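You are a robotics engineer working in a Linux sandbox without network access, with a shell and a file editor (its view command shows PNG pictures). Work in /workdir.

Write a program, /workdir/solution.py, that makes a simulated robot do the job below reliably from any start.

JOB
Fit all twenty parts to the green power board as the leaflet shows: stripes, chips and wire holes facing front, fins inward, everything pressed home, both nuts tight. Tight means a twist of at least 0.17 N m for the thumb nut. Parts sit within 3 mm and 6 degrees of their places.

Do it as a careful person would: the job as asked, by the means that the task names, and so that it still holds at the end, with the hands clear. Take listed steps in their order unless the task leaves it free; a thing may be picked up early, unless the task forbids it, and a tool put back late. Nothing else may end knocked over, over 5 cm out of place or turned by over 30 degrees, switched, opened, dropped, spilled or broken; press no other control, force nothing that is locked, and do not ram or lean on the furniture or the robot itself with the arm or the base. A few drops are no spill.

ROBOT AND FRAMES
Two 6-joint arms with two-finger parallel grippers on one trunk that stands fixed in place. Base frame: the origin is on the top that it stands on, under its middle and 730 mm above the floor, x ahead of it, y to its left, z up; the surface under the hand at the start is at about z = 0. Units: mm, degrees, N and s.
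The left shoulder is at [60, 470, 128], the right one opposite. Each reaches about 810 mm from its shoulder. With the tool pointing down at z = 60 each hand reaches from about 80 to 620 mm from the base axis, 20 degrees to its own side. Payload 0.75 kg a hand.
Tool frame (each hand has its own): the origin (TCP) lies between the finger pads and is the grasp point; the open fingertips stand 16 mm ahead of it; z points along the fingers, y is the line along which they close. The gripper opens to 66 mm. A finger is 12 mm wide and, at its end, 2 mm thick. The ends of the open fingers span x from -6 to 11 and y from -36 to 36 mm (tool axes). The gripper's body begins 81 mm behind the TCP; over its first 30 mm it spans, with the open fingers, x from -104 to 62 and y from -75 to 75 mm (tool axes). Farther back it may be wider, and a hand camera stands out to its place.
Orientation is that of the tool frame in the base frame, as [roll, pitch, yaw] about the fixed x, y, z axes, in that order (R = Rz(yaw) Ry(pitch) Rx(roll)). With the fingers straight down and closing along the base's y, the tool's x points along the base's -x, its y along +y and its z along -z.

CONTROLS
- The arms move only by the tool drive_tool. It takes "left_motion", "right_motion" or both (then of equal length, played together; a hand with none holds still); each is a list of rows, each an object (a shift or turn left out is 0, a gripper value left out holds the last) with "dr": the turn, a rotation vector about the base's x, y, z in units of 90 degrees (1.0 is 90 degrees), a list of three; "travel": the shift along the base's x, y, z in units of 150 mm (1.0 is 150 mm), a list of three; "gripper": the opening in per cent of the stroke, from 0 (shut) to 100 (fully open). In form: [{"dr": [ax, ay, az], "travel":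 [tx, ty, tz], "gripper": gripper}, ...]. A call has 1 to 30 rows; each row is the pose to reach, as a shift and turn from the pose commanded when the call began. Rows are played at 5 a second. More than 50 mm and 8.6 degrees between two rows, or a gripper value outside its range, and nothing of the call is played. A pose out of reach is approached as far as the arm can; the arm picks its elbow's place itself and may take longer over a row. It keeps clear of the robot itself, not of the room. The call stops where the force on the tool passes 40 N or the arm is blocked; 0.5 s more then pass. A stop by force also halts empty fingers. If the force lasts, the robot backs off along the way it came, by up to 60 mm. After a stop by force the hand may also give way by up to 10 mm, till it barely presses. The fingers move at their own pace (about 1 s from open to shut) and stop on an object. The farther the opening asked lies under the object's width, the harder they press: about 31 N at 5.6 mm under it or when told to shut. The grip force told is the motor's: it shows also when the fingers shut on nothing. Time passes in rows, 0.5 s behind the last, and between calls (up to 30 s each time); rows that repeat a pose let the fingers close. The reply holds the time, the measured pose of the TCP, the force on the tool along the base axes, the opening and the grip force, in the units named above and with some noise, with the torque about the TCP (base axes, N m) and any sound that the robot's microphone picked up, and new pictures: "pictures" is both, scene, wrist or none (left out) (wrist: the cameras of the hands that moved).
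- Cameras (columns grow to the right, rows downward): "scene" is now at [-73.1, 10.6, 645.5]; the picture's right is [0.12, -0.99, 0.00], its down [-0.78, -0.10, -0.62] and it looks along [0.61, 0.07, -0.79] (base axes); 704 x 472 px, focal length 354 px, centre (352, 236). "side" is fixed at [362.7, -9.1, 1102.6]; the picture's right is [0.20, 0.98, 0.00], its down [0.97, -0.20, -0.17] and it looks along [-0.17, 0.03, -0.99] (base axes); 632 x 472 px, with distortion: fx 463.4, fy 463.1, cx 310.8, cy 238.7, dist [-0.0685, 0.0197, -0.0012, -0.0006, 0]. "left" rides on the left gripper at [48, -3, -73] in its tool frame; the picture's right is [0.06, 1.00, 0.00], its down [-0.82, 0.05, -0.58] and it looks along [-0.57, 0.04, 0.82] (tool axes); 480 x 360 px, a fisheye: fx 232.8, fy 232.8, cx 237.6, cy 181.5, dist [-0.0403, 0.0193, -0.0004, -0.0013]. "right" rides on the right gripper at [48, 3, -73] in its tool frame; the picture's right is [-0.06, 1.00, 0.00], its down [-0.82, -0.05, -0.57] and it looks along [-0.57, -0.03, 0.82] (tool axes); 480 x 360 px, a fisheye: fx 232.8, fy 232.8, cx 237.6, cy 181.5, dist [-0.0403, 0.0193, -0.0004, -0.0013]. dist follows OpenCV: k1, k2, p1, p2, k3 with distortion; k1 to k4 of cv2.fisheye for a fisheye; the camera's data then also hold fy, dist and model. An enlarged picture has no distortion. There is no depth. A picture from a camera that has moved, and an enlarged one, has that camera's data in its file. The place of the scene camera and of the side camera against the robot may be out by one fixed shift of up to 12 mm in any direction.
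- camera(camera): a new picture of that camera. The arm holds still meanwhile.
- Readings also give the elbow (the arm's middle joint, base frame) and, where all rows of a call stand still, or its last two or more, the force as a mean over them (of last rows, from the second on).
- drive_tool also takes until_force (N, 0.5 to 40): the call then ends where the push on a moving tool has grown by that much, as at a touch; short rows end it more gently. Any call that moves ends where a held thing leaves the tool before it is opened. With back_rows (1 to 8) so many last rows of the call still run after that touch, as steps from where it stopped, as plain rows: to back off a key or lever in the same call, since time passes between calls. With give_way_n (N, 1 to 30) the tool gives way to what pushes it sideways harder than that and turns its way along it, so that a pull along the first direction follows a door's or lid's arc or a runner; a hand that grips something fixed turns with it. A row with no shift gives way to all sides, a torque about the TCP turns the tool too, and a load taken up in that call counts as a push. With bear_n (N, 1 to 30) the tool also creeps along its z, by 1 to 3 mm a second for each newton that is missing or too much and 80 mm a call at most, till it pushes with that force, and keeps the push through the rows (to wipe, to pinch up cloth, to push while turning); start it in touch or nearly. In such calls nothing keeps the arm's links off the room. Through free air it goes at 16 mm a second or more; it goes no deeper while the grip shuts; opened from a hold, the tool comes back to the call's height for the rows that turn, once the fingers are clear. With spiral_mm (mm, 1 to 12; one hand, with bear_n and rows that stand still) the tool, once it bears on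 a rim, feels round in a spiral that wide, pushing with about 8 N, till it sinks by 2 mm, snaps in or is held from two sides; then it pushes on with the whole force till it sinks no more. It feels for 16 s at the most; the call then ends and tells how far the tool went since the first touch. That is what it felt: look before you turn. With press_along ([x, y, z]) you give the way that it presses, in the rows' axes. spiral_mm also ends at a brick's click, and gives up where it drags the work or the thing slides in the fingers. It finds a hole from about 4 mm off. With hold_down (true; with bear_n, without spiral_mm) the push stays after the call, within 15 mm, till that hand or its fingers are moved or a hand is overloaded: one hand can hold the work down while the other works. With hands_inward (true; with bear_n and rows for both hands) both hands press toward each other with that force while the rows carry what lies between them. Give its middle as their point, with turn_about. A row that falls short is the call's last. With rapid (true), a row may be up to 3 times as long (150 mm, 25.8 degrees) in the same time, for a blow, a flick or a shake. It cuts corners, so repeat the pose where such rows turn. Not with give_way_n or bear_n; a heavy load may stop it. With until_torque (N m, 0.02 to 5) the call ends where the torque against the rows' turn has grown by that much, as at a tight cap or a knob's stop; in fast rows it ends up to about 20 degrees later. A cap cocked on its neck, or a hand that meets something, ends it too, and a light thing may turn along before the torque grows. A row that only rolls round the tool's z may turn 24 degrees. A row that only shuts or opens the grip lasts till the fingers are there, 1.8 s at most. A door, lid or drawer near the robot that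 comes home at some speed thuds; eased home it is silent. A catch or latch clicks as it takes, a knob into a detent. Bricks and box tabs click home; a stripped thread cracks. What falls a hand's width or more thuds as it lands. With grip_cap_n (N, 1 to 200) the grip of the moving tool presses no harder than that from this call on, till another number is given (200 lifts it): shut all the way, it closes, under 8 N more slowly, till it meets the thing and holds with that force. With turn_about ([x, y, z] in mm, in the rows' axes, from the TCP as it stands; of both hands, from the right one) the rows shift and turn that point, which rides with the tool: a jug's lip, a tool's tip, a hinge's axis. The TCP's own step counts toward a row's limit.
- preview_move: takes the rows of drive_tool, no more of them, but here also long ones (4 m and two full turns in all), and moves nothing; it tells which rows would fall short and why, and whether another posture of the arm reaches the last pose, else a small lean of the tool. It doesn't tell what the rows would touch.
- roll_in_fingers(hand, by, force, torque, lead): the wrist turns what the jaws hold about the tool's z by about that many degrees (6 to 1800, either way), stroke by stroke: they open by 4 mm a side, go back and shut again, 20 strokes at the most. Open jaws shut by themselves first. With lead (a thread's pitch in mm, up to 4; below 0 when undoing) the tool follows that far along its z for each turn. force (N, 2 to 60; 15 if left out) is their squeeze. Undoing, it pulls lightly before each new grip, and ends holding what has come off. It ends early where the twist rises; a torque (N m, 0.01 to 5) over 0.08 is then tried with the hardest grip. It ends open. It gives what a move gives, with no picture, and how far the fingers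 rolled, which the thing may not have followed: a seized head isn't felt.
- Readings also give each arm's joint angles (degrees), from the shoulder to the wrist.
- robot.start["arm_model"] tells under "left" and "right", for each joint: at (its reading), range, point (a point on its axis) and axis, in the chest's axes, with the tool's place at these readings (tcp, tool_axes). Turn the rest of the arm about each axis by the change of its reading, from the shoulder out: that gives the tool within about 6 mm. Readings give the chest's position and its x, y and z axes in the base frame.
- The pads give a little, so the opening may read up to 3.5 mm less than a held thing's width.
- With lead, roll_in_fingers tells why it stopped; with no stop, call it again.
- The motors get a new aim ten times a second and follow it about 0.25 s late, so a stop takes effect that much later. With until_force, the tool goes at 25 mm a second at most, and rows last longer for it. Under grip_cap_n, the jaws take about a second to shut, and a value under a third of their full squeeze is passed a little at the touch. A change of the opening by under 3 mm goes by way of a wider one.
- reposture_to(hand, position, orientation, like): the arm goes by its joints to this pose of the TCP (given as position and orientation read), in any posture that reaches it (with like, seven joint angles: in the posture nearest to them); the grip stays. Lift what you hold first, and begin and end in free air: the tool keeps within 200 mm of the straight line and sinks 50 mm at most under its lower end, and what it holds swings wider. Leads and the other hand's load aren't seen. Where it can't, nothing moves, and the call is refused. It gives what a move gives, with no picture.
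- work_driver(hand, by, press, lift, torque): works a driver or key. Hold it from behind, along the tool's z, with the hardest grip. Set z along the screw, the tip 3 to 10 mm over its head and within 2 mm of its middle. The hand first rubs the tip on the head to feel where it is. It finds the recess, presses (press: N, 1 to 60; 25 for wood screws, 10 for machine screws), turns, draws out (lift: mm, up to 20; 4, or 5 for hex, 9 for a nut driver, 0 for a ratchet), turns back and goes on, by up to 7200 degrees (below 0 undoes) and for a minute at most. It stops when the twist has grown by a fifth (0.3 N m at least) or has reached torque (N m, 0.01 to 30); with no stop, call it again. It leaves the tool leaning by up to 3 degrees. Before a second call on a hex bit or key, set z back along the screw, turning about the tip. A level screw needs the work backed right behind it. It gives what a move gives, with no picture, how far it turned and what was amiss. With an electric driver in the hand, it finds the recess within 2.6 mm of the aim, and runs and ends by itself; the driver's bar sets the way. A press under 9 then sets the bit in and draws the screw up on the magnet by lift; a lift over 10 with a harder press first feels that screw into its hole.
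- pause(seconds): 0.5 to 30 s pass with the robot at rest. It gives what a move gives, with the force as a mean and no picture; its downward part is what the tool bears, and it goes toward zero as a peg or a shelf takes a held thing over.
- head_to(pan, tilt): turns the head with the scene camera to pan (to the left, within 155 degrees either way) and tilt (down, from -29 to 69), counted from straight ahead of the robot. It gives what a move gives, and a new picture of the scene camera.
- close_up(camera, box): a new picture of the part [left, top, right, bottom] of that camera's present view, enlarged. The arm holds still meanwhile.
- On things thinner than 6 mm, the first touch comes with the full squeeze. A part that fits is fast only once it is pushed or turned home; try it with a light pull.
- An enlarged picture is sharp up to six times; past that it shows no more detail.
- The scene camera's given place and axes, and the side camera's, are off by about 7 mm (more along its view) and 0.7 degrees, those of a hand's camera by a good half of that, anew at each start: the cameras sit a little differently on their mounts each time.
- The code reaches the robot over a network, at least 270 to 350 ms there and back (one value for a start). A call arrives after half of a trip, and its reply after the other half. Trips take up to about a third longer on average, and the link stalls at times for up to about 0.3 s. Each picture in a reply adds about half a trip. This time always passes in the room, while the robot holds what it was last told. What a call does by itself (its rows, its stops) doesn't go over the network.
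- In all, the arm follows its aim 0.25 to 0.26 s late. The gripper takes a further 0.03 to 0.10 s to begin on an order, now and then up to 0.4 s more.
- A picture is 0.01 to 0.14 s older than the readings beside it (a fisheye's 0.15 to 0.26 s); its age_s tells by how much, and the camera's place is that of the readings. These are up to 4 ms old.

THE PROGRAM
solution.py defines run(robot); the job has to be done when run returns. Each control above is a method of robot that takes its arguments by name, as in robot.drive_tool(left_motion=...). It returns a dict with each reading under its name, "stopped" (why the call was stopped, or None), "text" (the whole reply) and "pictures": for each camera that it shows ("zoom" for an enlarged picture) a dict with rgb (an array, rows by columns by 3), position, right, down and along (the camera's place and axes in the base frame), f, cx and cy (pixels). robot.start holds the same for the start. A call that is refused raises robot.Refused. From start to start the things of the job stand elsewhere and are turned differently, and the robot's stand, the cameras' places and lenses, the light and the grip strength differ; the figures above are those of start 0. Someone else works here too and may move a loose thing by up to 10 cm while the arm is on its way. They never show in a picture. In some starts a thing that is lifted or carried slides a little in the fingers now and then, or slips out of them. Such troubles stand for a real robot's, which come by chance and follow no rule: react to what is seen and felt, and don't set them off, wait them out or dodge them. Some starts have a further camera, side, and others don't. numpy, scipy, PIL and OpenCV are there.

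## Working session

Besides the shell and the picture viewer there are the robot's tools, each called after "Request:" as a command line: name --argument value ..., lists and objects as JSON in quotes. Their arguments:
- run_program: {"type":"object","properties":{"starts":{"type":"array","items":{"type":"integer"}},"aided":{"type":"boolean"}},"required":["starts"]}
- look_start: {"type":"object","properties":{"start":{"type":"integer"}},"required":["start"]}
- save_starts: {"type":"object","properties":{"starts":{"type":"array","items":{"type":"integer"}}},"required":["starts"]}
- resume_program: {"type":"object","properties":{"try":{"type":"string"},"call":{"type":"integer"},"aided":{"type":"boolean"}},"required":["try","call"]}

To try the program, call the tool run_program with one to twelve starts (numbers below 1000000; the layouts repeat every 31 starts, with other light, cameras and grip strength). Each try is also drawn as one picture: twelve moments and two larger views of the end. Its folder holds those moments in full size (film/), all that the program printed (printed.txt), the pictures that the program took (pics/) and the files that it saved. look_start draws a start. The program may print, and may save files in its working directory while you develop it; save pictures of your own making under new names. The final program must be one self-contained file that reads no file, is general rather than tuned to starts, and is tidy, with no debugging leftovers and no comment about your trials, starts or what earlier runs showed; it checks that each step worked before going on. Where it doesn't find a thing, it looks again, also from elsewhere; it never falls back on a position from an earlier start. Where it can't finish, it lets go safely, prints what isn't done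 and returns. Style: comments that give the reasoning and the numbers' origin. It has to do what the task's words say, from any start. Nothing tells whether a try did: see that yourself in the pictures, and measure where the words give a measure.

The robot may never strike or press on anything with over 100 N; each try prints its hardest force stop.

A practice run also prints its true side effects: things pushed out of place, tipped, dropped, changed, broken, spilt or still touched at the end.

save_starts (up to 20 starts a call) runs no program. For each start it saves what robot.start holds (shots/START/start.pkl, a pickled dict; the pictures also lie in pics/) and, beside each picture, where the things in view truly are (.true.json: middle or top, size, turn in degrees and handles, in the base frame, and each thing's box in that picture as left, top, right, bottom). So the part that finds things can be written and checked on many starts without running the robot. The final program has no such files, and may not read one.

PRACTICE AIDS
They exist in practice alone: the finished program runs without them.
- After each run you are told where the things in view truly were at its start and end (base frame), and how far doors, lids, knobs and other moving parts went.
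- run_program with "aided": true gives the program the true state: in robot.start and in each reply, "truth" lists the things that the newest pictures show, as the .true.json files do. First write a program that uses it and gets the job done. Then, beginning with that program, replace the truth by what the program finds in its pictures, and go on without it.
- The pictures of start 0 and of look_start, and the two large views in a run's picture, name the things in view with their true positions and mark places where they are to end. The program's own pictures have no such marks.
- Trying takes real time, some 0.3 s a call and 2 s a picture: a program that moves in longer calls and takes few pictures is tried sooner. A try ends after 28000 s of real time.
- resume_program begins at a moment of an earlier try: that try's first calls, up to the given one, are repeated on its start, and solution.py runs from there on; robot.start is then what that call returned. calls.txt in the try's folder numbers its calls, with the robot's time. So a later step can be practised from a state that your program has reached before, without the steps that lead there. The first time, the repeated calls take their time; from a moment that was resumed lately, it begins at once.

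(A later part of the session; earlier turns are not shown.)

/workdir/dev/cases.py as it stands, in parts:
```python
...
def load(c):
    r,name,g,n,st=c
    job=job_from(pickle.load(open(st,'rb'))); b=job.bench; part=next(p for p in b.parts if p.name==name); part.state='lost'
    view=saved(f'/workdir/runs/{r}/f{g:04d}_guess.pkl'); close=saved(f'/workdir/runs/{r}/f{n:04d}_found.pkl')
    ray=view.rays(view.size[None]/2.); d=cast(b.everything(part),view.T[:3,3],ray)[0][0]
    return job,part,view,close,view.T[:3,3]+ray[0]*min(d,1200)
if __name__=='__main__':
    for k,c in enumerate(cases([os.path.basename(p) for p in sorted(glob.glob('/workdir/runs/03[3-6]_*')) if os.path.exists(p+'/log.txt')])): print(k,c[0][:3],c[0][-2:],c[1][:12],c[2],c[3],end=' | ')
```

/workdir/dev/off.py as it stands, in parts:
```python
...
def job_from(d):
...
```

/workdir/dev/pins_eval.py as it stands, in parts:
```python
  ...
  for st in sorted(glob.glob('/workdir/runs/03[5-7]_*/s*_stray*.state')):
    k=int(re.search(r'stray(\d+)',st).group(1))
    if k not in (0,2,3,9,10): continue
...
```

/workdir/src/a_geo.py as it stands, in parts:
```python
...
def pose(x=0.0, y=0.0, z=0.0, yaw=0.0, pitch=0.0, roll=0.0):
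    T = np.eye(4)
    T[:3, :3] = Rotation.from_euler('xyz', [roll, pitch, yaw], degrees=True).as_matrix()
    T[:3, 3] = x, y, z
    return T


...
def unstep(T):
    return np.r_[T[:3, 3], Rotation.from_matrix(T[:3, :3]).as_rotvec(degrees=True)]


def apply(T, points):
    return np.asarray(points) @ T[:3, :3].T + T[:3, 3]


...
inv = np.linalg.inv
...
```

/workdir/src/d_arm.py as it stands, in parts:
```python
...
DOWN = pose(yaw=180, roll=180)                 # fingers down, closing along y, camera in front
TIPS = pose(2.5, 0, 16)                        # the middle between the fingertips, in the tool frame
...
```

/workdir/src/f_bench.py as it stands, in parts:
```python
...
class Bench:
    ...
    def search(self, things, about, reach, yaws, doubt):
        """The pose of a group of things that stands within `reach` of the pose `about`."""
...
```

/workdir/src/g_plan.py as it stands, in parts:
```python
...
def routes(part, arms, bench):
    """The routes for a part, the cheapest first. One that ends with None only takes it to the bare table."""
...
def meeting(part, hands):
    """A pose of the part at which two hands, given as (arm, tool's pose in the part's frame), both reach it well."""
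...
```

Request:
run_program --starts '[31,32,33,34,35,36,37,38,39,40,41,42]'

```text
start 31: the program ran to its end; ended at 428 s after 266 calls; force stops 0; side effects: none; picture: runs/038_start31/film.png
truly, at the start (base frame, mm): transistor heat sink middle [322.0, 416.0, 32.0], turned -77.0 degrees; transistor heat sink middle [351.0, 288.0, 32.0], turned -77.0 degrees; cooling fan middle [419.0, 298.0, 39.0], turned 13.0 degrees; clamp bar middle [393.0, 416.0, 19.0], turned -77.0 degrees; film capacitor middle [257.0, 431.0, 24.0], turned -77.0 degrees; film capacitor middle [272.0, 364.0, 24.0], turned -77.0 degrees; large transformer middle [357.0, -269.0, 33.0], turned -105.0 degrees; small transformer middle [250.0, -365.0, 24.0], turned -105.0 degrees; ring choke middle [333.0, -354.0, 31.0], turned -15.0 degrees; relay middle [187.0, -344.0, 22.0], turned -105.0 degrees; thumb nut middle [286.0, 301.0, 22.0], turned -77.0 degrees; thumb nut middle [299.0, 242.0, 22.0], turned -77.0 degrees; striped capacitor middle [197.0, 419.0, 34.0], turned -77.0 degrees; striped capacitor middle [211.0, 357.0, 34.0], turned 13.0 degrees; striped capacitor middle [224.0, 294.0, 34.0], turned 103.0 degrees; striped capacitor middle [238.0, 232.0, 34.0], turned -77.0 degrees
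truly, at the end (base frame, mm): transistor heat sink middle [124.0, 68.0, 15.0], turned 127.0 degrees; transistor heat sink middle [351.0, 288.0, 32.0], turned -78.0 degrees; cooling fan middle [419.0, 298.0, 39.0], turned 13.0 degrees; clamp bar middle [393.0, 416.0, 19.0], turned -77.0 degrees; film capacitor middle [257.0, 432.0, 24.0], turned -80.0 degrees; film capacitor middle [271.0, 362.0, 24.0], turned -78.0 degrees; large transformer middle [357.0, -269.0, 33.0], turned -105.0 degrees; small transformer middle [250.0, -365.0, 24.0], turned -105.0 degrees; ring choke middle [333.0, -354.0, 31.0], turned -15.0 degrees; relay middle [202.0, 124.0, 10.0], turned -90.0 degrees; thumb nut middle [286.0, 301.0, 22.0], turned -77.0 degrees; thumb nut middle [299.0, 242.0, 22.0], turned -77.0 degrees; striped capacitor middle [197.0, 419.0, 34.0], turned -77.0 degrees; striped capacitor middle [211.0, 357.0, 34.0], turned 13.0 degrees; striped capacitor middle [224.0, 294.0, 34.0], turned 103.0 degrees; striped capacitor middle [238.0, 232.0, 34.0], turned -77.0 degrees
TROUBLE 56 relay no grip reaches it
TROUBLE 109 relay no bearings
TROUBLE 135 relay it lies another way round
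TROUBLE 165 relay it lies another way round
TROUBLE 205 rear heat sink it has to be gripped anew
TROUBLE 206 rear heat sink it slipped out of the fingers
TROUBLE 232 rear heat sink the fingers did not get it
TROUBLE 259 rear heat sink it has to be gripped anew

start 32: the program ran to its end; ended at 316 s after 183 calls; force stops 0; side effects: none; picture: runs/038_start32/film.png
truly, at the start (base frame, mm): transistor heat sink middle [331.0, 484.0, 32.0], turned -89.0 degrees; transistor heat sink middle [333.0, 353.0, 32.0], turned -89.0 degrees; cooling fan middle [402.0, 349.0, 39.0], turned 1.0 degrees; clamp bar middle [401.0, 470.0, 19.0], turned -89.0 degrees; film capacitor middle [270.0, 513.0, 24.0], turned -89.0 degrees; film capacitor middle [271.0, 444.0, 24.0], turned -89.0 degrees; large transformer middle [451.0, -199.0, 33.0], turned -79.0 degrees; small transformer middle [397.0, -332.0, 24.0], turned -79.0 degrees; ring choke middle [467.0, -285.0, 31.0], turned 11.0 degrees; relay middle [332.0, -341.0, 22.0], turned -79.0 degrees; thumb nut middle [272.0, 379.0, 22.0], turned -89.0 degrees; thumb nut middle [273.0, 319.0, 22.0], turned -89.0 degrees; striped capacitor middle [209.0, 513.0, 34.0], turned -89.0 degrees; striped capacitor middle [210.0, 449.0, 34.0], turned 1.0 degrees; striped capacitor middle [211.0, 385.0, 34.0], turned 91.0 degrees; striped capacitor middle [212.0, 322.0, 34.0], turned -89.0 degrees
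truly, at the end (base frame, mm): transistor heat sink middle [331.0, 484.0, 32.0], turned -89.0 degrees; transistor heat sink middle [333.0, 353.0, 32.0], turned -89.0 degrees; cooling fan middle [402.0, 349.0, 39.0], turned 1.0 degrees; clamp bar middle [401.0, 470.0, 19.0], turned -89.0 degrees; film capacitor middle [270.0, 513.0, 24.0], turned -89.0 degrees; film capacitor middle [271.0, 444.0, 24.0], turned -89.0 degrees; large transformer middle [422.0, 34.0, 41.0], turned -90.0 degrees; small transformer middle [396.0, -332.0, 24.0], turned -79.0 degrees; ring choke middle [434.0, -39.0, 39.0], turned -90.0 degrees; relay middle [331.0, -341.0, 22.0], turned -79.0 degrees; thumb nut middle [272.0, 379.0, 22.0], turned -89.0 degrees; thumb nut middle [273.0, 319.0, 22.0], turned -89.0 degrees; striped capacitor middle [209.0, 513.0, 34.0], turned -89.0 degrees; striped capacitor middle [210.0, 449.0, 34.0], turned 1.0 degrees; striped capacitor middle [211.0, 385.0, 34.0], turned 91.0 degrees; striped capacitor middle [212.0, 322.0, 34.0], turned -89.0 degrees
DONE 103 large transformer
DONE 181 ring choke

start 33: the program ran to its end; ended at 289 s after 172 calls; force stops 0; side effects: none; picture: runs/038_start33/film.png
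truly, at the start (base frame, mm): transistor heat sink middle [342.0, 416.0, 32.0], turned -95.0 degrees; transistor heat sink middle [330.0, 286.0, 32.0], turned -95.0 degrees; cooling fan middle [399.0, 274.0, 39.0], turned -5.0 degrees; clamp bar middle [409.0, 395.0, 19.0], turned -95.0 degrees; film capacitor middle [284.0, 451.0, 24.0], turned -95.0 degrees; film capacitor middle [278.0, 382.0, 24.0], turned -95.0 degrees; large transformer middle [332.0, -285.0, 33.0], turned -100.0 degrees; small transformer middle [233.0, -390.0, 24.0], turned -100.0 degrees; ring choke middle [316.0, -372.0, 31.0], turned -10.0 degrees; relay middle [169.0, -375.0, 22.0], turned -100.0 degrees; thumb nut middle [272.0, 318.0, 22.0], turned -95.0 degrees; thumb nut middle [267.0, 258.0, 22.0], turned -95.0 degrees; striped capacitor middle [223.0, 457.0, 34.0], turned -95.0 degrees; striped capacitor middle [218.0, 393.0, 34.0], turned -5.0 degrees; striped capacitor middle [212.0, 330.0, 34.0], turned 85.0 degrees; striped capacitor middle [206.0, 267.0, 34.0], turned -95.0 degrees
truly, at the end (base frame, mm): transistor heat sink middle [342.0, 416.0, 32.0], turned -95.0 degrees; transistor heat sink middle [333.0, 80.0, 40.0], turned 90.0 degrees; cooling fan middle [399.0, 274.0, 39.0], turned -5.0 degrees; clamp bar middle [409.0, 395.0, 19.0], turned -95.0 degrees; film capacitor middle [284.0, 451.0, 24.0], turned -95.0 degrees; film capacitor middle [278.0, 382.0, 24.0], turned -95.0 degrees; large transformer middle [372.0, -16.0, 41.0], turned -90.0 degrees; small transformer middle [233.0, -390.0, 24.0], turned -100.0 degrees; ring choke middle [316.0, -372.0, 31.0], turned -10.0 degrees; relay middle [169.0, -375.0, 22.0], turned -100.0 degrees; thumb nut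 middle [272.0, 318.0, 22.0], turned -95.0 degrees; thumb nut middle [267.0, 258.0, 22.0], turned -95.0 degrees; striped capacitor middle [223.0, 457.0, 34.0], turned -95.0 degrees; striped capacitor middle [218.0, 393.0, 34.0], turned -5.0 degrees; striped capacitor middle [212.0, 330.0, 34.0], turned 85.0 degrees; striped capacitor middle [206.0, 267.0, 34.0], turned -95.0 degrees
DONE 86 large transformer
DONE 170 front heat sink

start 34: the program ran to its end; ended at 261 s after 165 calls; force stops 0; side effects: none; picture: runs/038_start34/film.png
truly, at the start (base frame, mm): transistor heat sink middle [362.0, 493.0, 32.0], turned -90.0 degrees; transistor heat sink middle [361.0, 362.0, 32.0], turned -90.0 degrees; cooling fan middle [430.0, 356.0, 39.0], turned 0.0 degrees; clamp bar middle [431.0, 477.0, 19.0], turned -90.0 degrees; film capacitor middle [301.0, 522.0, 24.0], turned -90.0 degrees; film capacitor middle [301.0, 453.0, 24.0], turned -90.0 degrees; large transformer middle [459.0, -242.0, 33.0], turned -101.0 degrees; small transformer middle [359.0, -345.0, 24.0], turned -101.0 degrees; ring choke middle [442.0, -328.0, 31.0], turned -11.0 degrees; relay middle [295.0, -328.0, 22.0], turned -101.0 degrees; thumb nut middle [301.0, 388.0, 22.0], turned -90.0 degrees; thumb nut middle [300.0, 328.0, 22.0], turned -90.0 degrees; striped capacitor middle [240.0, 523.0, 34.0], turned -90.0 degrees; striped capacitor middle [240.0, 460.0, 34.0], turned 0.0 degrees; striped capacitor middle [239.0, 396.0, 34.0], turned 90.0 degrees; striped capacitor middle [239.0, 332.0, 34.0], turned -90.0 degrees
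truly, at the end (base frame, mm): transistor heat sink middle [362.0, 493.0, 32.0], turned -90.0 degrees; transistor heat sink middle [361.0, 362.0, 32.0], turned -90.0 degrees; cooling fan middle [430.0, 356.0, 39.0], turned 0.0 degrees; clamp bar middle [431.0, 477.0, 19.0], turned -90.0 degrees; film capacitor middle [301.0, 522.0, 24.0], turned -90.0 degrees; film capacitor middle [301.0, 453.0, 24.0], turned -90.0 degrees; large transformer middle [422.0, 34.0, 41.0], turned -90.0 degrees; small transformer middle [358.0, -345.0, 24.0], turned -101.0 degrees; ring choke middle [434.0, -39.0, 39.0], turned -90.0 degrees; relay middle [294.0, -329.0, 22.0], turned -101.0 degrees; thumb nut middle [301.0, 388.0, 22.0], turned -90.0 degrees; thumb nut middle [300.0, 328.0, 22.0], turned -90.0 degrees; striped capacitor middle [240.0, 523.0, 34.0], turned -90.0 degrees; striped capacitor middle [240.0, 460.0, 34.0], turned 0.0 degrees; striped capacitor middle [239.0, 396.0, 34.0], turned 90.0 degrees; striped capacitor middle [239.0, 332.0, 34.0], turned -90.0 degrees
DONE 106 ring choke
DONE 162 large transformer

start 35: the program ran to its end; ended at 532 s after 324 calls; force stops 0; side effects: none; picture: runs/038_start35/film.png
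truly, at the start (base frame, mm): transistor heat sink middle [332.0, 424.0, 32.0], turned -94.0 degrees; transistor heat sink middle [322.0, 294.0, 32.0], turned -94.0 degrees; cooling fan middle [391.0, 283.0, 39.0], turned -4.0 degrees; clamp bar middle [400.0, 403.0, 19.0], turned -94.0 degrees; film capacitor middle [274.0, 458.0, 24.0], turned -94.0 degrees; film capacitor middle [269.0, 389.0, 24.0], turned -94.0 degrees; large transformer middle [392.0, -245.0, 33.0], turned -87.0 degrees; small transformer middle [320.0, -369.0, 24.0], turned -87.0 degrees; ring choke middle [396.0, -333.0, 31.0], turned 3.0 degrees; relay middle [254.0, -369.0, 22.0], turned -87.0 degrees; thumb nut middle [264.0, 325.0, 22.0], turned -94.0 degrees; thumb nut middle [259.0, 265.0, 22.0], turned -94.0 degrees; striped capacitor middle [213.0, 464.0, 34.0], turned -94.0 degrees; striped capacitor middle [208.0, 400.0, 34.0], turned -4.0 degrees; striped capacitor middle [203.0, 337.0, 34.0], turned 86.0 degrees; striped capacitor middle [198.0, 273.0, 34.0], turned -94.0 degrees
truly, at the end (base frame, mm): transistor heat sink middle [125.0, 77.0, 15.0], turned 89.0 degrees; transistor heat sink middle [322.0, 294.0, 32.0], turned -94.0 degrees; cooling fan middle [391.0, 283.0, 39.0], turned -4.0 degrees; clamp bar middle [400.0, 403.0, 19.0], turned -94.0 degrees; film capacitor middle [274.0, 458.0, 24.0], turned -94.0 degrees; film capacitor middle [269.0, 389.0, 24.0], turned -94.0 degrees; large transformer middle [385.0, -248.0, 33.0], turned -88.0 degrees; small transformer middle [313.0, -372.0, 24.0], turned -87.0 degrees; ring choke middle [389.0, -336.0, 31.0], turned 3.0 degrees; relay middle [247.0, -371.0, 22.0], turned -87.0 degrees; thumb nut middle [264.0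, 325.0, 22.0], turned -94.0 degrees; thumb nut middle [259.0, 265.0, 22.0], turned -94.0 degrees; striped capacitor middle [213.0, 464.0, 34.0], turned -94.0 degrees; striped capacitor middle [208.0, 400.0, 34.0], turned -4.0 degrees; striped capacitor middle [203.0, 337.0, 34.0], turned 86.0 degrees; striped capacitor middle [198.0, 273.0, 34.0], turned -94.0 degrees
TROUBLE 63 red card it has to be gripped anew
DONE 146 red card
TROUBLE 190 rear heat sink it has to be gripped anew
TROUBLE 232 rear heat sink it has to be gripped anew
TROUBLE 272 rear heat sink it has to be gripped anew
TROUBLE 317 rear heat sink it has to be gripped anew

start 36: the program ran to its end; ended at 615 s after 472 calls; force stops 0; side effects: none; picture: runs/038_start36/film.png
truly, at the start (base frame, mm): transistor heat sink middle [346.0, 451.0, 32.0], turned -96.0 degrees; transistor heat sink middle [333.0, 320.0, 32.0], turned -96.0 degrees; cooling fan middle [401.0, 308.0, 39.0], turned -6.0 degrees; clamp bar middle [413.0, 428.0, 19.0], turned -96.0 degrees; film capacitor middle [289.0, 485.0, 24.0], turned -96.0 degrees; film capacitor middle [282.0, 417.0, 24.0], turned -96.0 degrees; large transformer middle [470.0, -242.0, 33.0], turned -94.0 degrees; small transformer middle [383.0, -356.0, 24.0], turned -94.0 degrees; ring choke middle [463.0, -330.0, 31.0], turned -4.0 degrees; relay middle [317.0, -348.0, 22.0], turned -94.0 degrees; thumb nut middle [275.0, 353.0, 22.0], turned -96.0 degrees; thumb nut middle [269.0, 293.0, 22.0], turned -96.0 degrees; striped capacitor middle [228.0, 492.0, 34.0], turned -96.0 degrees; striped capacitor middle [221.0, 429.0, 34.0], turned -6.0 degrees; striped capacitor middle [215.0, 366.0, 34.0], turned 84.0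 degrees; striped capacitor middle [209.0, 302.0, 34.0], turned -96.0 degrees
truly, at the end (base frame, mm): transistor heat sink middle [346.0, 451.0, 32.0], turned -96.0 degrees; transistor heat sink middle [333.0, 320.0, 32.0], turned -96.0 degrees; cooling fan middle [401.0, 308.0, 39.0], turned -6.0 degrees; clamp bar middle [413.0, 428.0, 19.0], turned -96.0 degrees; film capacitor middle [289.0, 485.0, 24.0], turned -96.0 degrees; film capacitor middle [305.0, 355.0, 26.0], turned -96.0 degrees; large transformer middle [470.0, -242.0, 33.0], turned -94.0 degrees; small transformer middle [383.0, -356.0, 24.0], turned -94.0 degrees; ring choke middle [463.0, -330.0, 31.0], turned -4.0 degrees; relay middle [317.0, -348.0, 22.0], turned -94.0 degrees; thumb nut middle [224.0, 244.0, 8.0], turned 108.0 degrees; thumb nut middle [269.0, 293.0, 22.0], turned -96.0 degrees; striped capacitor middle [228.0, 492.0, 34.0], turned -96.0 degrees; striped capacitor middle [221.0, 429.0, 34.0], turned -6.0 degrees; striped capacitor middle [215.0, 366.0, 34.0], turned 84.0 degrees; striped capacitor middle [209.0, 302.0, 34.0], turned -96.0 degrees
TROUBLE 64 left thumb nut it has to be gripped anew
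TROUBLE 116 left thumb nut it has to be gripped anew
TROUBLE 167 left thumb nut it has to be gripped anew
TROUBLE 217 left thumb nut it has to be gripped anew
TROUBLE 294 right film capacitor it is nowhere to be seen
TROUBLE 353 right film capacitor it is nowhere to be seen
TROUBLE 412 right film capacitor it is nowhere to be seen
TROUBLE 471 right film capacitor it is nowhere to be seen

start 37: the program ran to its end; ended at 568 s after 325 calls; force stops 0; side effects: none; picture: runs/038_start37/film.png
truly, at the start (base frame, mm): transistor heat sink middle [327.0, 418.0, 32.0], turned -89.0 degrees; transistor heat sink middle [329.0, 288.0, 32.0], turned -89.0 degrees; cooling fan middle [398.0, 283.0, 39.0], turned 1.0 degrees; clamp bar middle [396.0, 404.0, 19.0], turned -89.0 degrees; film capacitor middle [266.0, 447.0, 24.0], turned -89.0 degrees; film capacitor middle [267.0, 378.0, 24.0], turned -89.0 degrees; large transformer middle [405.0, -308.0, 33.0], turned -108.0 degrees; small transformer middle [294.0, -398.0, 24.0], turned -108.0 degrees; ring choke middle [378.0, -391.0, 31.0], turned -18.0 degrees; relay middle [232.0, -375.0, 22.0], turned -108.0 degrees; thumb nut middle [268.0, 313.0, 22.0], turned -89.0 degrees; thumb nut middle [269.0, 253.0, 22.0], turned -89.0 degrees; striped capacitor middle [204.0, 447.0, 34.0], turned -89.0 degrees; striped capacitor middle [205.0, 383.0, 34.0], turned 1.0 degrees; striped capacitor middle [206.0, 319.0, 34.0], turned 91.0 degrees; striped capacitor middle [207.0, 256.0, 34.0], turned -89.0 degrees
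truly, at the end (base frame, mm): transistor heat sink middle [327.0, 419.0, 32.0], turned -89.0 degrees; transistor heat sink middle [329.0, 288.0, 32.0], turned -89.0 degrees; cooling fan middle [398.0, 283.0, 39.0], turned 1.0 degrees; clamp bar middle [396.0, 404.0, 19.0], turned -89.0 degrees; film capacitor middle [266.0, 447.0, 24.0], turned -89.0 degrees; film capacitor middle [268.0, 378.0, 24.0], turned -88.0 degrees; large transformer middle [405.0, -308.0, 33.0], turned -108.0 degrees; small transformer middle [294.0, -398.0, 24.0], turned -108.0 degrees; ring choke middle [378.0, -391.0, 31.0], turned -18.0 degrees; relay middle [232.0, -375.0, 22.0], turned -108.0 degrees; thumb nut middle [268.0, 313.0, 22.0], turned -89.0 degrees; thumb nut middle [269.0, 253.0, 22.0], turned -89.0 degrees; striped capacitor middle [204.0, 448.0, 34.0], turned -90.0 degrees; striped capacitor middle [235.0, 380.0, 29.0], turned 31.0 degrees; striped capacitor middle [206.0, 319.0, 34.0], turned 91.0 degrees; striped capacitor middle [207.0, 256.0, 34.0], turned -89.0 degrees
TROUBLE 62 fuse it has to be gripped anew
TROUBLE 94 fuse it is not where it was
TROUBLE 117 fuse it is not where it was
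TROUBLE 140 fuse it is not where it was
TROUBLE 172 striped capacitor 3 no grip reaches it
TROUBLE 231 striped capacitor 3 it slipped out of the fingers
TROUBLE 299 striped capacitor 3 it is not where it was
TROUBLE 323 striped capacitor 3 it is not where it was

start 38: the program ran to its end; ended at 390 s after 241 calls; force stops 0; side effects: none; picture: runs/038_start38/film.png
truly, at the start (base frame, mm): transistor heat sink middle [333.0, 425.0, 32.0], turned -92.0 degrees; transistor heat sink middle [328.0, 294.0, 32.0], turned -92.0 degrees; cooling fan middle [397.0, 286.0, 39.0], turned -2.0 degrees; clamp bar middle [401.0, 407.0, 19.0], turned -92.0 degrees; film capacitor middle [273.0, 456.0, 24.0], turned -92.0 degrees; film capacitor middle [271.0, 387.0, 24.0], turned -92.0 degrees; large transformer middle [374.0, -266.0, 33.0], turned -94.0 degrees; small transformer middle [289.0, -381.0, 24.0], turned -94.0 degrees; ring choke middle [369.0, -353.0, 31.0], turned -4.0 degrees; relay middle [223.0, -373.0, 22.0], turned -94.0 degrees; thumb nut middle [268.0, 323.0, 22.0], turned -92.0 degrees; thumb nut middle [266.0, 263.0, 22.0], turned -92.0 degrees; striped capacitor middle [212.0, 459.0, 34.0], turned -92.0 degrees; striped capacitor middle [210.0, 396.0, 34.0], turned -2.0 degrees; striped capacitor middle [207.0, 332.0, 34.0], turned 88.0 degrees; striped capacitor middle [205.0, 269.0, 34.0], turned -92.0 degrees
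truly, at the end (base frame, mm): transistor heat sink middle [333.0, 425.0, 32.0], turned -92.0 degrees; transistor heat sink middle [334.0, 80.0, 40.0], turned 90.0 degrees; cooling fan middle [397.0, 286.0, 39.0], turned -2.0 degrees; clamp bar middle [401.0, 407.0, 19.0], turned -92.0 degrees; film capacitor middle [273.0, 456.0, 24.0], turned -92.0 degrees; film capacitor middle [271.0, 387.0, 24.0], turned -92.0 degrees; large transformer middle [371.0, -268.0, 33.0], turned -92.0 degrees; small transformer middle [288.0, -385.0, 24.0], turned -92.0 degrees; ring choke middle [367.0, -356.0, 31.0], turned -2.0 degrees; relay middle [222.0, -379.0, 22.0], turned -92.0 degrees; thumb nut middle [268.0, 323.0, 22.0], turned -92.0 degrees; thumb nut middle [266.0, 263.0, 22.0], turned -92.0 degrees; striped capacitor middle [212.0, 459.0, 34.0], turned -92.0 degrees; striped capacitor middle [210.0, 396.0, 34.0], turned -2.0 degrees; striped capacitor middle [207.0, 332.0, 34.0], turned 88.0 degrees; striped capacitor middle [205.0, 269.0, 34.0], turned -92.0 degrees
TROUBLE 53 blue card no grip reaches it
TROUBLE 84 blue card the fingers did not get it
TROUBLE 110 blue card the fingers did not get it
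TROUBLE 125 blue card no grip reaches it
TROUBLE 164 front heat sink it has to be gripped anew
DONE 239 front heat sink

start 39: the program ran to its end; ended at 273 s after 168 calls; force stops 0; side effects: none; picture: runs/038_start39/film.png
truly, at the start (base frame, mm): transistor heat sink middle [353.0, 419.0, 32.0], turned -83.0 degrees; transistor heat sink middle [368.0, 288.0, 32.0], turned -83.0 degrees; cooling fan middle [437.0, 291.0, 39.0], turned 7.0 degrees; clamp bar middle [423.0, 411.0, 19.0], turned -83.0 degrees; film capacitor middle [289.0, 440.0, 24.0], turned -83.0 degrees; film capacitor middle [297.0, 372.0, 24.0], turned -83.0 degrees; large transformer middle [412.0, -281.0, 33.0], turned -75.0 degrees; small transformer middle [367.0, -417.0, 24.0], turned -75.0 degrees; ring choke middle [434.0, -366.0, 31.0], turned 15.0 degrees; relay middle [302.0, -430.0, 22.0], turned -75.0 degrees; thumb nut middle [305.0, 308.0, 22.0], turned -83.0 degrees; thumb nut middle [312.0, 248.0, 22.0], turned -83.0 degrees; striped capacitor middle [228.0, 434.0, 34.0], turned -83.0 degrees; striped capacitor middle [236.0, 371.0, 34.0], turned 7.0 degrees; striped capacitor middle [243.0, 308.0, 34.0], turned 97.0 degrees; striped capacitor middle [251.0, 244.0, 34.0], turned -83.0 degrees
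truly, at the end (base frame, mm): transistor heat sink middle [353.0, 419.0, 32.0], turned -83.0 degrees; transistor heat sink middle [368.0, 289.0, 32.0], turned -83.0 degrees; cooling fan middle [410.0, 145.0, 47.0], turned -90.0 degrees; clamp bar middle [423.0, 411.0, 19.0], turned -83.0 degrees; film capacitor middle [289.0, 440.0, 24.0], turned -83.0 degrees; film capacitor middle [297.0, 372.0, 24.0], turned -83.0 degrees; large transformer middle [412.0, -281.0, 33.0], turned -75.0 degrees; small transformer middle [348.0, 5.0, 32.0], turned -90.0 degrees; ring choke middle [434.0, -366.0, 31.0], turned 15.0 degrees; relay middle [302.0, -430.0, 22.0], turned -75.0 degrees; thumb nut middle [305.0, 308.0, 22.0], turned -83.0 degrees; thumb nut middle [312.0, 248.0, 22.0], turned -83.0 degrees; striped capacitor middle [228.0, 434.0, 34.0], turned -83.0 degrees; striped capacitor middle [236.0, 371.0, 34.0], turned 7.0 degrees; striped capacitor middle [243.0, 308.0, 34.0], turned 97.0 degrees; striped capacitor middle [251.0, 244.0, 34.0], turned -83.0 degrees
DONE 110 small transformer
DONE 166 fan

start 40: the program ran to its end; ended at 720 s after 416 calls; force stops 0; side effects: none; picture: runs/038_start40/film.png
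truly, at the start (base frame, mm): transistor heat sink middle [317.0, 404.0, 32.0], turned -84.0 degrees; transistor heat sink middle [331.0, 274.0, 32.0], turned -84.0 degrees; cooling fan middle [401.0, 276.0, 39.0], turned 6.0 degrees; clamp bar middle [388.0, 396.0, 19.0], turned -84.0 degrees; film capacitor middle [254.0, 426.0, 24.0], turned -84.0 degrees; film capacitor middle [261.0, 357.0, 24.0], turned -84.0 degrees; large transformer middle [367.0, -322.0, 33.0], turned -127.0 degrees; small transformer middle [233.0, -372.0, 24.0], turned -127.0 degrees; ring choke middle [315.0, -393.0, 31.0], turned -37.0 degrees; relay middle [182.0, -330.0, 22.0], turned -127.0 degrees; thumb nut middle [268.0, 293.0, 22.0], turned -84.0 degrees; thumb nut middle [275.0, 234.0, 22.0], turned -84.0 degrees; striped capacitor middle [193.0, 420.0, 34.0], turned -84.0 degrees; striped capacitor middle [200.0, 357.0, 34.0], turned 6.0 degrees; striped capacitor middle [207.0, 294.0, 34.0], turned 96.0 degrees; striped capacitor middle [214.0, 230.0, 34.0], turned -84.0 degrees
truly, at the end (base frame, mm): transistor heat sink middle [364.0, 213.0, 48.0], turned -49.0 degrees; transistor heat sink middle [331.0, 274.0, 32.0], turned -84.0 degrees; cooling fan middle [401.0, 276.0, 39.0], turned 6.0 degrees; clamp bar middle [388.0, 396.0, 19.0], turned -84.0 degrees; film capacitor middle [254.0, 426.0, 24.0], turned -84.0 degrees; film capacitor middle [261.0, 357.0, 24.0], turned -84.0 degrees; large transformer middle [422.0, -16.0, 41.0], turned 90.0 degrees; small transformer middle [232.0, -372.0, 24.0], turned -127.0 degrees; ring choke middle [314.0, -393.0, 31.0], turned -37.0 degrees; relay middle [182.0, -330.0, 22.0], turned -127.0 degrees; thumb nut middle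 [268.0, 293.0, 22.0], turned -84.0 degrees; thumb nut middle [275.0, 234.0, 22.0], turned -84.0 degrees; striped capacitor middle [193.0, 420.0, 34.0], turned -84.0 degrees; striped capacitor middle [200.0, 357.0, 34.0], turned 6.0 degrees; striped capacitor middle [207.0, 294.0, 34.0], turned 96.0 degrees; striped capacitor middle [214.0, 230.0, 34.0], turned -84.0 degrees
DONE 106 large transformer
TROUBLE 192 rear heat sink it is nowhere to be seen
TROUBLE 267 rear heat sink it is nowhere to be seen
TROUBLE 339 rear heat sink it is nowhere to be seen
TROUBLE 415 rear heat sink it is nowhere to be seen

start 41: the program ran to its end; ended at 278 s after 159 calls; force stops 0; side effects: none; picture: runs/038_start41/film.png
truly, at the start (base frame, mm): transistor heat sink middle [407.0, 474.0, 32.0], turned -94.0 degrees; transistor heat sink middle [397.0, 343.0, 32.0], turned -94.0 degrees; cooling fan middle [466.0, 333.0, 39.0], turned -4.0 degrees; clamp bar middle [475.0, 454.0, 19.0], turned -94.0 degrees; film capacitor middle [348.0, 507.0, 24.0], turned -94.0 degrees; film capacitor middle [343.0, 438.0, 24.0], turned -94.0 degrees; large transformer middle [319.0, -227.0, 33.0], turned -99.0 degrees; small transformer middle [223.0, -334.0, 24.0], turned -99.0 degrees; ring choke middle [305.0, -314.0, 31.0], turned -9.0 degrees; relay middle [159.0, -321.0, 22.0], turned -99.0 degrees; thumb nut middle [339.0, 374.0, 22.0], turned -94.0 degrees; thumb nut middle [335.0, 314.0, 22.0], turned -94.0 degrees; striped capacitor middle [287.0, 512.0, 34.0], turned -94.0 degrees; striped capacitor middle [283.0, 449.0, 34.0], turned -4.0 degrees; striped capacitor middle [278.0, 385.0, 34.0], turned 86.0 degrees; striped capacitor middle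 [274.0, 322.0, 34.0], turned -94.0 degrees
truly, at the end (base frame, mm): transistor heat sink middle [407.0, 474.0, 32.0], turned -94.0 degrees; transistor heat sink middle [397.0, 343.0, 32.0], turned -94.0 degrees; cooling fan middle [466.0, 333.0, 39.0], turned -4.0 degrees; clamp bar middle [177.0, 139.0, 5.0], turned -90.0 degrees; film capacitor middle [348.0, 507.0, 24.0], turned -94.0 degrees; film capacitor middle [343.0, 438.0, 24.0], turned -94.0 degrees; large transformer middle [319.0, -227.0, 33.0], turned -99.0 degrees; small transformer middle [223.0, -334.0, 24.0], turned -99.0 degrees; ring choke middle [434.0, -39.0, 39.0], turned 90.0 degrees; relay middle [159.0, -321.0, 22.0], turned -99.0 degrees; thumb nut middle [339.0, 374.0, 22.0], turned -94.0 degrees; thumb nut middle [335.0, 314.0, 22.0], turned -94.0 degrees; striped capacitor middle [287.0, 512.0, 34.0], turned -94.0 degrees; striped capacitor middle [283.0, 449.0, 34.0], turned -4.0 degrees; striped capacitor middle [278.0, 385.0, 34.0], turned 86.0 degrees; striped capacitor middle [274.0, 322.0, 34.0], turned -94.0 degrees
DONE 109 ring choke
DONE 153 clamp bar

start 42: the program ran to its end; ended at 410 s after 234 calls; force stops 0; side effects: none; picture: runs/038_start42/film.png
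truly, at the start (base frame, mm): transistor heat sink middle [323.0, 436.0, 32.0], turned -90.0 degrees; transistor heat sink middle [323.0, 305.0, 32.0], turned -90.0 degrees; cooling fan middle [392.0, 300.0, 39.0], turned 0.0 degrees; clamp bar middle [392.0, 421.0, 19.0], turned -90.0 degrees; film capacitor middle [262.0, 465.0, 24.0], turned -90.0 degrees; film capacitor middle [262.0, 396.0, 24.0], turned -90.0 degrees; large transformer middle [336.0, -319.0, 33.0], turned -115.0 degrees; small transformer middle [215.0, -396.0, 24.0], turned -115.0 degrees; ring choke middle [300.0, -399.0, 31.0], turned -25.0 degrees; relay middle [157.0, -365.0, 22.0], turned -115.0 degrees; thumb nut middle [262.0, 332.0, 22.0], turned -90.0 degrees; thumb nut middle [262.0, 272.0, 22.0], turned -90.0 degrees; striped capacitor middle [201.0, 466.0, 34.0], turned -90.0 degrees; striped capacitor middle [201.0, 402.0, 34.0], turned 0.0 degrees; striped capacitor middle [201.0, 339.0, 34.0], turned 90.0 degrees; striped capacitor middle [201.0, 275.0, 34.0], turned -90.0 degrees
truly, at the end (base frame, mm): transistor heat sink middle [124.0, 125.0, 15.0], turned -90.0 degrees; transistor heat sink middle [323.0, 305.0, 32.0], turned -90.0 degrees; cooling fan middle [392.0, 300.0, 39.0], turned 0.0 degrees; clamp bar middle [393.0, 421.0, 19.0], turned -89.0 degrees; film capacitor middle [262.0, 465.0, 24.0], turned -90.0 degrees; film capacitor middle [262.0, 396.0, 24.0], turned -90.0 degrees; large transformer middle [336.0, -319.0, 33.0], turned -115.0 degrees; small transformer middle [215.0, -396.0, 24.0], turned -115.0 degrees; ring choke middle [300.0, -399.0, 31.0], turned -25.0 degrees; relay middle [157.0, -365.0, 22.0], turned -115.0 degrees; thumb nut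 middle [262.0, 332.0, 22.0], turned -90.0 degrees; thumb nut middle [262.0, 272.0, 22.0], turned -90.0 degrees; striped capacitor middle [201.0, 466.0, 34.0], turned -90.0 degrees; striped capacitor middle [201.0, 402.0, 34.0], turned 0.0 degrees; striped capacitor middle [201.0, 339.0, 34.0], turned 90.0 degrees; striped capacitor middle [201.0, 275.0, 34.0], turned -90.0 degrees
TROUBLE 63 rear heat sink it has to be gripped anew
TROUBLE 106 rear heat sink it has to be gripped anew
TROUBLE 107 rear heat sink it slipped out of the fingers
TROUBLE 137 rear heat sink it has to be gripped anew
DONE 230 terminal block
```

```bash
cd /workdir; for s in 31 35 42 36; do echo "== $s"; grep -E "GRIP|FOUND|TROUBLE|DROPPED|DONE|doubles" runs/038_start$s/log.txt | sed -E 's/\[ +/[/g; s/  +/ /g' | cut -c1-170; done
```

```text
== 31
23 13s GRIP relay [('right', 0.0, 30, [0, 0, 8, 0, 0, 0])]
39 48s DROPPED relay
53 63s doubles [0.99 0.93 0.75 0.75 0.97 0.97 0.75 0.75] {0: -1.0, 1: 0.0, 4: 0.0, 5: 0.0}
56 69s doubles [0.99 0.95 0.72 0.75 0.97 0.96 0.73 0.77] {0: 0.0, 1: 0.0, 4: 0.0, 5: -1.0}
56 69s FOUND relay stray [260.03 -204.34 7.58 70.09 68.91 -75.95]
56 69s TROUBLE relay no grip reaches it
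70 96s doubles [0.82 0.84 0.51 0.51 0.87 0.86 0.51 0.51] {0: -0.9, 1: 1.0, 4: 0.0, 5: 0.0}
70 96s FOUND relay stray [254.35 -215.01 36.01 -126.03 -116.66 6.56]
70 96s GRIP relay [('right', 5.0, 30, [0, 0, 3, 180, 0, 0]), ('left', 5.8, 20, [0, 0, 8, -24, -24, -88])]
81 131s doubles [0.73 0.74 0.57 0.53 0.71 0.74 0.54 0.52] {0: 1.0, 1: -1.0, 4: 0.0, 5: 0.0}
109 180s TROUBLE relay no bearings
129 211s doubles [0.95 0.97 0.69 0.68 0.98 0.98 0.59 0.54] {0: 0.0, 1: 0.0, 4: -0.7, 5: 0.4}
129 211s FOUND relay stray [185.4 87.08 25.68 -154.78 -89.19 -3.09]
130 211s GRIP relay [('left', 0.2, 30, [0, 0, 9, 0, -180, 0]), ('right', 1.5, 20, [0, 0, 8, 0, 0, 90])]
135 240s doubles [0.95 0.95 0.8 0.81 0.95 0.95 0.78 0.79] {0: 0.0, 1: -0.9, 4: 0.0, 5: 0.0}
135 240s TROUBLE relay it lies another way round
160 240s GRIP relay [('left', 7.2, 20, [0, 0, 8, -24, -24, -88])]
165 260s doubles [0.83 0.87 0.58 0.56 0.86 0.85 0.53 0.57] {0: 0.0, 1: 0.0, 4: -0.9, 5: 1.0}
165 260s TROUBLE relay it lies another way round
166 260s GRIP rear heat sink [('left', 0.0, 24, [0, 0, 24, 0, 0, -90])]
179 283s DROPPED rear heat sink
194 301s doubles [0.86 0.83 0.51 0.46] {0: 1.0, 1: 0.0}
194 301s FOUND rear heat sink stray [295.2 381.3 57.01 -102.93 -124.39 -20.92]
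195 301s GRIP rear heat sink [('left', 2.1, 24, [0, 0, 23, -127, -127, 0]), None]
199 315s doubles [0.91 0.87 0.8 0.79] {0: 0.9, 1: 0.0, 2: 0.0, 3: 0.9}
205 325s TROUBLE rear heat sink it has to be gripped anew
206 327s TROUBLE rear heat sink it slipped out of the fingers
221 343s doubles [0.96 0.93 0.8 0.81] {0: 0.1, 1: 0.0}
221 343s FOUND rear heat sink stray [285.32 382.55 55.19 110.72 140.47 0.22]
222 343s GRIP rear heat sink [('left', 3.1, 24, [0, -38, 23, -127, -127, 0]), None]
226 357s doubles [0.88 0.78 0.73 0.72] {0: 0.8, 1: 0.0}
232 366s TROUBLE rear heat sink the fingers did not get it
248 385s doubles [0.94 0.93 0.79 0.84] {0: 0.3, 1: 0.0, 3: 0.4}
248 385s FOUND rear heat sink stray [285.54 382.21 55.35 108.83 141.1 -1.03]
249 385s GRIP rear heat sink [('left', 2.9, 24, [0, -1, 23, -119, -119, -16]), None]
253 399s doubles [0.94 0.93 0.81 0.82] {0: 1.0, 1: 0.0, 3: 1.0}
259 409s TROUBLE rear heat sink it has to be gripped anew
== 35
22 16s GRIP red card [('right', 0.6, 5, [-2, 0, 20, 0, 0, 90])]
39 57s DROPPED red card
53 72s doubles [1. 0.78] {0: 0.0}
53 72s FOUND red card stray [303.64 -202.75 21.36 -28.62 -0.93 -174.5 ]
53 72s GRIP red card [('right', 2.3, 39.6, [0, 0, 9, 69, 0, 166]), None]
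57 82s doubles [0.93 0.72] {0: 0.0}
63 93s TROUBLE red card it has to be gripped anew
83 124s doubles [0.86 0.7 ] {0: 0.0}
83 124s FOUND red card stray [137.98 -100.98 11.86 -80.22 -83.99 -63.13]
86 124s GRIP red card [('right', 2.0, 39.6, [-2, 0, 10, 156, 0, 90]), ('left', 3.0, 5, [-2, 0, 20, -6, -6, -90])]
96 152s doubles [0.82 0.64] {0: 0.0}
146 228s DONE red card
147 228s GRIP rear heat sink [('left', 0.0, 24, [0, 0, 24, 0, 0, -90])]
160 252s DROPPED rear heat sink
174 270s doubles [0.92 0.92 0.51 0.69] {0: -1.0, 1: 0.0}
177 277s doubles [1. 0.99 0.83 0.78] {0: 0.0, 1: -1.0}
177 277s FOUND rear heat sink stray [362.83 227.32 15.22 63.42 65.78 -70.43]
177 277s GRIP rear heat sink [('left', 2.9, 41.6, [0, 0, 21, 69, -69, -69]), None]
182 298s doubles [0.97 0.97 0.66 0.64] {0: 1.0, 1: -1.0}
190 311s TROUBLE rear heat sink it has to be gripped anew
211 351s doubles [1. 1. 0.83 0.73] {0: 0.0, 1: -1.0}
211 351s FOUND rear heat sink stray [150.47 75.01 15.89 132.4 0.66 -120.95]
222 351s GRIP rear heat sink [('left', 0.7, 41.6, [2, 0, 21, -69, -69, 69]), None]
226 375s doubles [0.99 0.99 0.73 0.67] {0: 0.0, 1: -1.0}
232 385s TROUBLE rear heat sink it has to be gripped anew
252 416s doubles [1. 1. 0.84 0.75] {0: 0.0, 1: -1.0}
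252 416s FOUND rear heat sink stray [150.99 81.48 16.06 134.97 0.65 -118.98]
261 416s GRIP rear heat sink [('left', 2.6, 41.6, [2, -21, 21, -62, -80, 80]), None]
265 439s doubles [0.96 0.95 0.58 0.47] {0: 0.0, 1: -1.0}
272 450s TROUBLE rear heat sink it has to be gripped anew
292 481s doubles [1. 0.99 0.74 0.84] {0: -1.0, 1: 0.0}
292 481s FOUND rear heat sink stray [150.33 81.26 16.94 133.74 -0.23 -120.34]
307 481s GRIP rear heat sink [('left', 5.0, 41.6, [2, 21, 21, -76, -58, 58]), None]
311 506s doubles [0.99 0.99 0.66 0.54] {0: 0.0, 1: -1.0}
317 516s TROUBLE rear heat sink it has to be gripped anew
== 42
23 14s GRIP rear heat sink [('left', 0.0, 24, [0, 0, 24, 0, 0, -90])]
39 51s DROPPED rear heat sink
53 69s doubles [1. 0.99 0.67 0.73] {0: 1.0, 1: -1.0}
53 69s FOUND rear heat sink stray [348.51 408.02 27.91 -1.05 78.76 1.3 ]
53 69s GRIP rear heat sink [('left', 1.2, 41.6, [2, 0, 21, 69, -69, -69]), None]
57 87s doubles [0.99 0.99 0.64 0.71] {0: 1.0, 1: 0.0}
63 98s TROUBLE rear heat sink it has to be gripped anew
83 130s doubles [0.99 1. 0.78 0.6 ] {0: 0.0, 1: 1.0}
83 130s FOUND rear heat sink stray [118.01 140.35 18.69 0.06 91.26 1.45]
96 130s GRIP rear heat sink [('left', 0.4, 41.6, [2, 0, 21, 69, -69, -69]), None]
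100 154s doubles [0.96 0.97 0.58 0.64] {0: 1.0, 1: -1.0}
106 165s TROUBLE rear heat sink it has to be gripped anew
107 168s TROUBLE rear heat sink it slipped out of the fingers
126 194s doubles [0.96 0.82 0.17 0.16] {0: 0.0}
126 194s FOUND rear heat sink stray [77.3 142.71 12.04 0.29 -89.68 -1.1 ]
127 194s GRIP rear heat sink [('left', 0.8, 41.6, [-2, -1, 21, -76, 58, -58]), None]
131 212s doubles [0.83 0.75 0.15 0.16] {0: 1.0, 1: 0.0}
137 223s TROUBLE rear heat sink it has to be gripped anew
138 223s GRIP terminal block [('right', 0.0, 24, [0, 0, 5, 0, 0, 0])]
156 260s DROPPED terminal block
180 296s doubles [0.94 0.88] {0: 0.0, 1: 0.0}
180 296s FOUND terminal block stray [232.89 -148.81 16.37 179.46 -13.42 -1.24]
180 296s GRIP terminal block [('right', 0.4, 14, [0, 0, 10, 127, -127, 0]), ('left', 8.9, 24, [0, 0, 5, -23, 0, 178])]
185 320s doubles [0.96 0.96] {0: 0.0, 1: 0.0}
230 398s DONE terminal block
== 36
23 14s GRIP left thumb nut [('left', 0.0, 23, [0, 0, 6, 0, 0, -45])]
40 51s DROPPED left thumb nut
54 65s doubles [0.7] {0: 0.0}
54 65s FOUND left thumb nut stray [389.56 258.33 30.01 89.55 41.96 -72.27]
54 65s GRIP left thumb nut [('left', 0.5, 23, [2, -1, 11, -12, -89, -12]), None]
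64 91s TROUBLE left thumb nut it has to be gripped anew
84 121s doubles [0.88] {0: 0.0}
84 121s FOUND left thumb nut stray [174.28 89.39 12.78 58.49 72.18 -32.15]
105 121s GRIP left thumb nut [('left', 0.2, 16, [2, -1, 8, 62, -80, -80]), None]
116 163s TROUBLE left thumb nut it has to be gripped anew
137 194s doubles [0.94] {0: 0.0}
137 194s FOUND left thumb nut stray [170.36 88.82 15.83 59.66 71.32 -32.25]
157 194s GRIP left thumb nut [('left', 0.4, 16, [2, -1, 8, -81, -47, 47]), None]
167 231s TROUBLE left thumb nut it has to be gripped anew
187 258s doubles [0.82] {0: 0.0}
187 258s FOUND left thumb nut stray [168.76 87.96 15.74 57.33 73.03 -34.98]
207 258s GRIP left thumb nut [('left', 0.3, 23, [2, -1, 11, -12, -89, -12]), None]
217 295s TROUBLE left thumb nut it has to be gripped anew
218 295s GRIP right film capacitor [('left', 0.0, 32, [0, 0, 9, 0, 0, 0])]
231 320s DROPPED right film capacitor
294 398s TROUBLE right film capacitor it is nowhere to be seen
353 469s TROUBLE right film capacitor it is nowhere to be seen
412 540s TROUBLE right film capacitor it is nowhere to be seen
471 610s TROUBLE right film capacitor it is nowhere to be seen
```

```bash
cd /workdir/dev; cat > rt.py <<'EOF'
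"""rt.py run_start state-call-no: routes offline"""
from off import *
import time
def gs(g): return g and (g.arm.side[0],round(float(g.cost),1),g.width,unstep(inv(g.twin)@g.pose@TIPS@inv(DOWN)).round().astype(int).tolist())
def loadst(run,n):
    f=[s for s in sorted(glob.glob(f'/workdir/runs/{run}/s*_stray*.state')) if int(os.path.basename(s)[1:5])<=n][-1]
    job=job_from(pickle.load(open(f,'rb'))); return job,job.bench.parts[int(re.search(r'stray(\d+)',f).group(1))]
if __name__=='__main__':
  for a in sys.argv[1:]:
    r,n=a.split(':'); run=r.replace('_','_start'); job,part=loadst(run,int(n)); t=time.time()
    R=list(routes(part,list(job.arms.values()),job.bench)); print(a,part.name,apply(part.T,part.shape.middle).round(),part.T[2,:3].round(1),len(R),'%.0fs'%(time.time()-t))
    for route in R[:4]+[r for r in R[4:] if r[-1]][:3]:
        print('   ',[gs(g) for g in route],len(route)>1 and route[1] and meeting(part,[(g.arm,g.pose) for g in route]) is not None)
EOF
python rt.py 038_42:53 038_42:96 038_35:177 038_36:54 038_36:105 038_31:56 038_31:195 038_37:172 038_38:53; grep -m2 -A1 preview ../runs/038_start36/calls.txt | cut -c1-600
```

```text
038_42:53 rear heat sink [367. 409.  29.] [-1.   0.   0.2] 10 5s
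    [('l', 1.2, 41.6, [2, 0, 21, 69, -69, -69]), None] None
    [('l', 1.4, 41.6, [2, -1, 21, -76, -58, 58]), None] None
    [('l', 1.4, 41.6, [2, 1, 21, 76, -58, -58]), None] None
    [('l', 1.6, 41.6, [2, 0, 21, -69, -69, 69]), None] None
038_42:96 rear heat sink [136. 141.  16.] [-1.  0. -0.] 32 5s
    [('r', 5.5, 41.6, [0, -22, 21, -52, -91, 91]), ('l', 4.7, 24, [0, 0, 24, -6, -6, -90])] True
    [('r', 4.8, 41.6, [2, -21, 21, -52, -91, 91]), ('l', 5.5, 24, [0, 0, 24, -6, -6, -90])] True
    [('r', 6.6, 41.6, [2, -21, 21, 81, -47, -47]), ('l', 4.4, 24, [0, 0, 24, -6, -6, -90])] True
    [('r', 7.3, 41.6, [0, -22, 21, 81, -47, -47]), ('l', 4.4, 24, [0, 0, 24, -6, -6, -90])] True
    [('r', 7.8, 41.6, [-3, -24, 21, -52, -91, 91]), ('l', 4.0, 24, [0, 0, 24, -6, -6, -90])] True
    [('r', 2.3, 41.6, [2, -21, 21, -62, -80, 80]), ('l', 10.1, 24, [0, 0, 24, -12, -12, -89])] True
    [('r', 3.3, 41.6, [0, -22, 21, -62, -80, 80]), ('l', 9.4, 24, [0, 0, 24, -12, -12, -89])] True
038_35:177 rear heat sink [363. 209.  15.] [-1.  -0.   0.1] 10 5s
    [('l', 2.9, 41.6, [0, 0, 21, 69, -69, -69]), None] None
    [('l', 3.4, 41.6, [2, 0, 21, 69, -69, -69]), None] None
    [('l', 5.6, 41.6, [-4, -1, 21, -62, -80, 80]), None] None
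    [('l', 5.7, 41.6, [2, 0, 21, -69, -69, 69]), None] None
038_36:54 left thumb nut [387. 251.  30.] [-1.   0.3 -0. ] 10 7s
    [('l', 0.5, 23, [2, -1, 11, -12, -89, -12]), None] None
    [('l', 0.7, 23, [2, -1, 11, -119, 16, 119]), None] None
    [('l', 0.8, 23, [2, -1, 12, -135, 18, 103]), None] None
    [('l', 0.8, 23, [2, -1, 10, -10, -75, -13]), None] None
038_36:105 left thumb nut [178.  83.  13.] [-0.9  0.3 -0. ] 40 10s
    [('r', 0.2, 16, [2, -1, 8, -76, -58, 58]), ('l', 9.4, 23, [0, 0, 6, 0, 0, -45])] True
    [('r', 1.2, 16, [0, 0, 8, -76, -58, 58]), ('l', 8.8, 23, [0, 0, 6, 0, 0, -45])] True
    [('r', 1.0, 16, [2, -1, 8, 62, -80, -80]), ('l', 9.4, 23, [0, 0, 6, 0, 0, -45])] True
    [('r', 2.0, 16, [0, 0, 8, 62, -80, -80]), ('l', 8.8, 23, [0, 0, 6, 0, 0, -45])] True
    [('r', 0.6, 16, [2, 0, 8, -69, -69, 69]), ('l', 10.9, 23, [0, 0, 6, 0, 0, -90])] True
    [('r', 1.6, 16, [0, 0, 8, -69, -69, 69]), ('l', 10.3, 23, [0, 0, 6, 0, 0, -90])] True
    [('r', 4.2, 16, [-4, 1, 8, -76, -58, 58]), ('l', 7.9, 23, [0, 0, 6, 0, 0, -45])] True
038_31:56 relay [ 259. -212.    8.] [-1.  -0.1  0. ] 0 6s
038_31:195 rear heat sink [294. 390.  41.] [ 0.4  0.  -0.9] 10 4s
    [('l', 2.1, 24, [0, 0, 23, -127, -127, 0]), None] None
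    [('l', 2.3, 24, [0, -1, 23, -119, -119, -16]), None] None
    [('l', 2.9, 24, [0, 0, 23, 127, -127, 0]), None] None
    [('l', 3.1, 24, [0, 0, 21, -127, -127, 0]), None] None
038_37:172 striped capacitor 3 [201. 416.  15.] [ 0.7  0.7 -0. ] 2 16s
    [('l', 23.6, 30, [2, 3, 8, -62, 107, 36]), ('r', 13.1, 30, [0, 0, 12, 20, -34, 58])] True
    [('l', 23.6, 30, [2, 3, 8, -62, 107, 36]), None] None
038_38:53 blue card [ 245. -159.   -1.] [1.  0.1 0.2] 0 2s
23 22.8 s preview_move
24 26.4 s drive_tool
--
85 135.7 s preview_move
86 136.2 s preview_move
```

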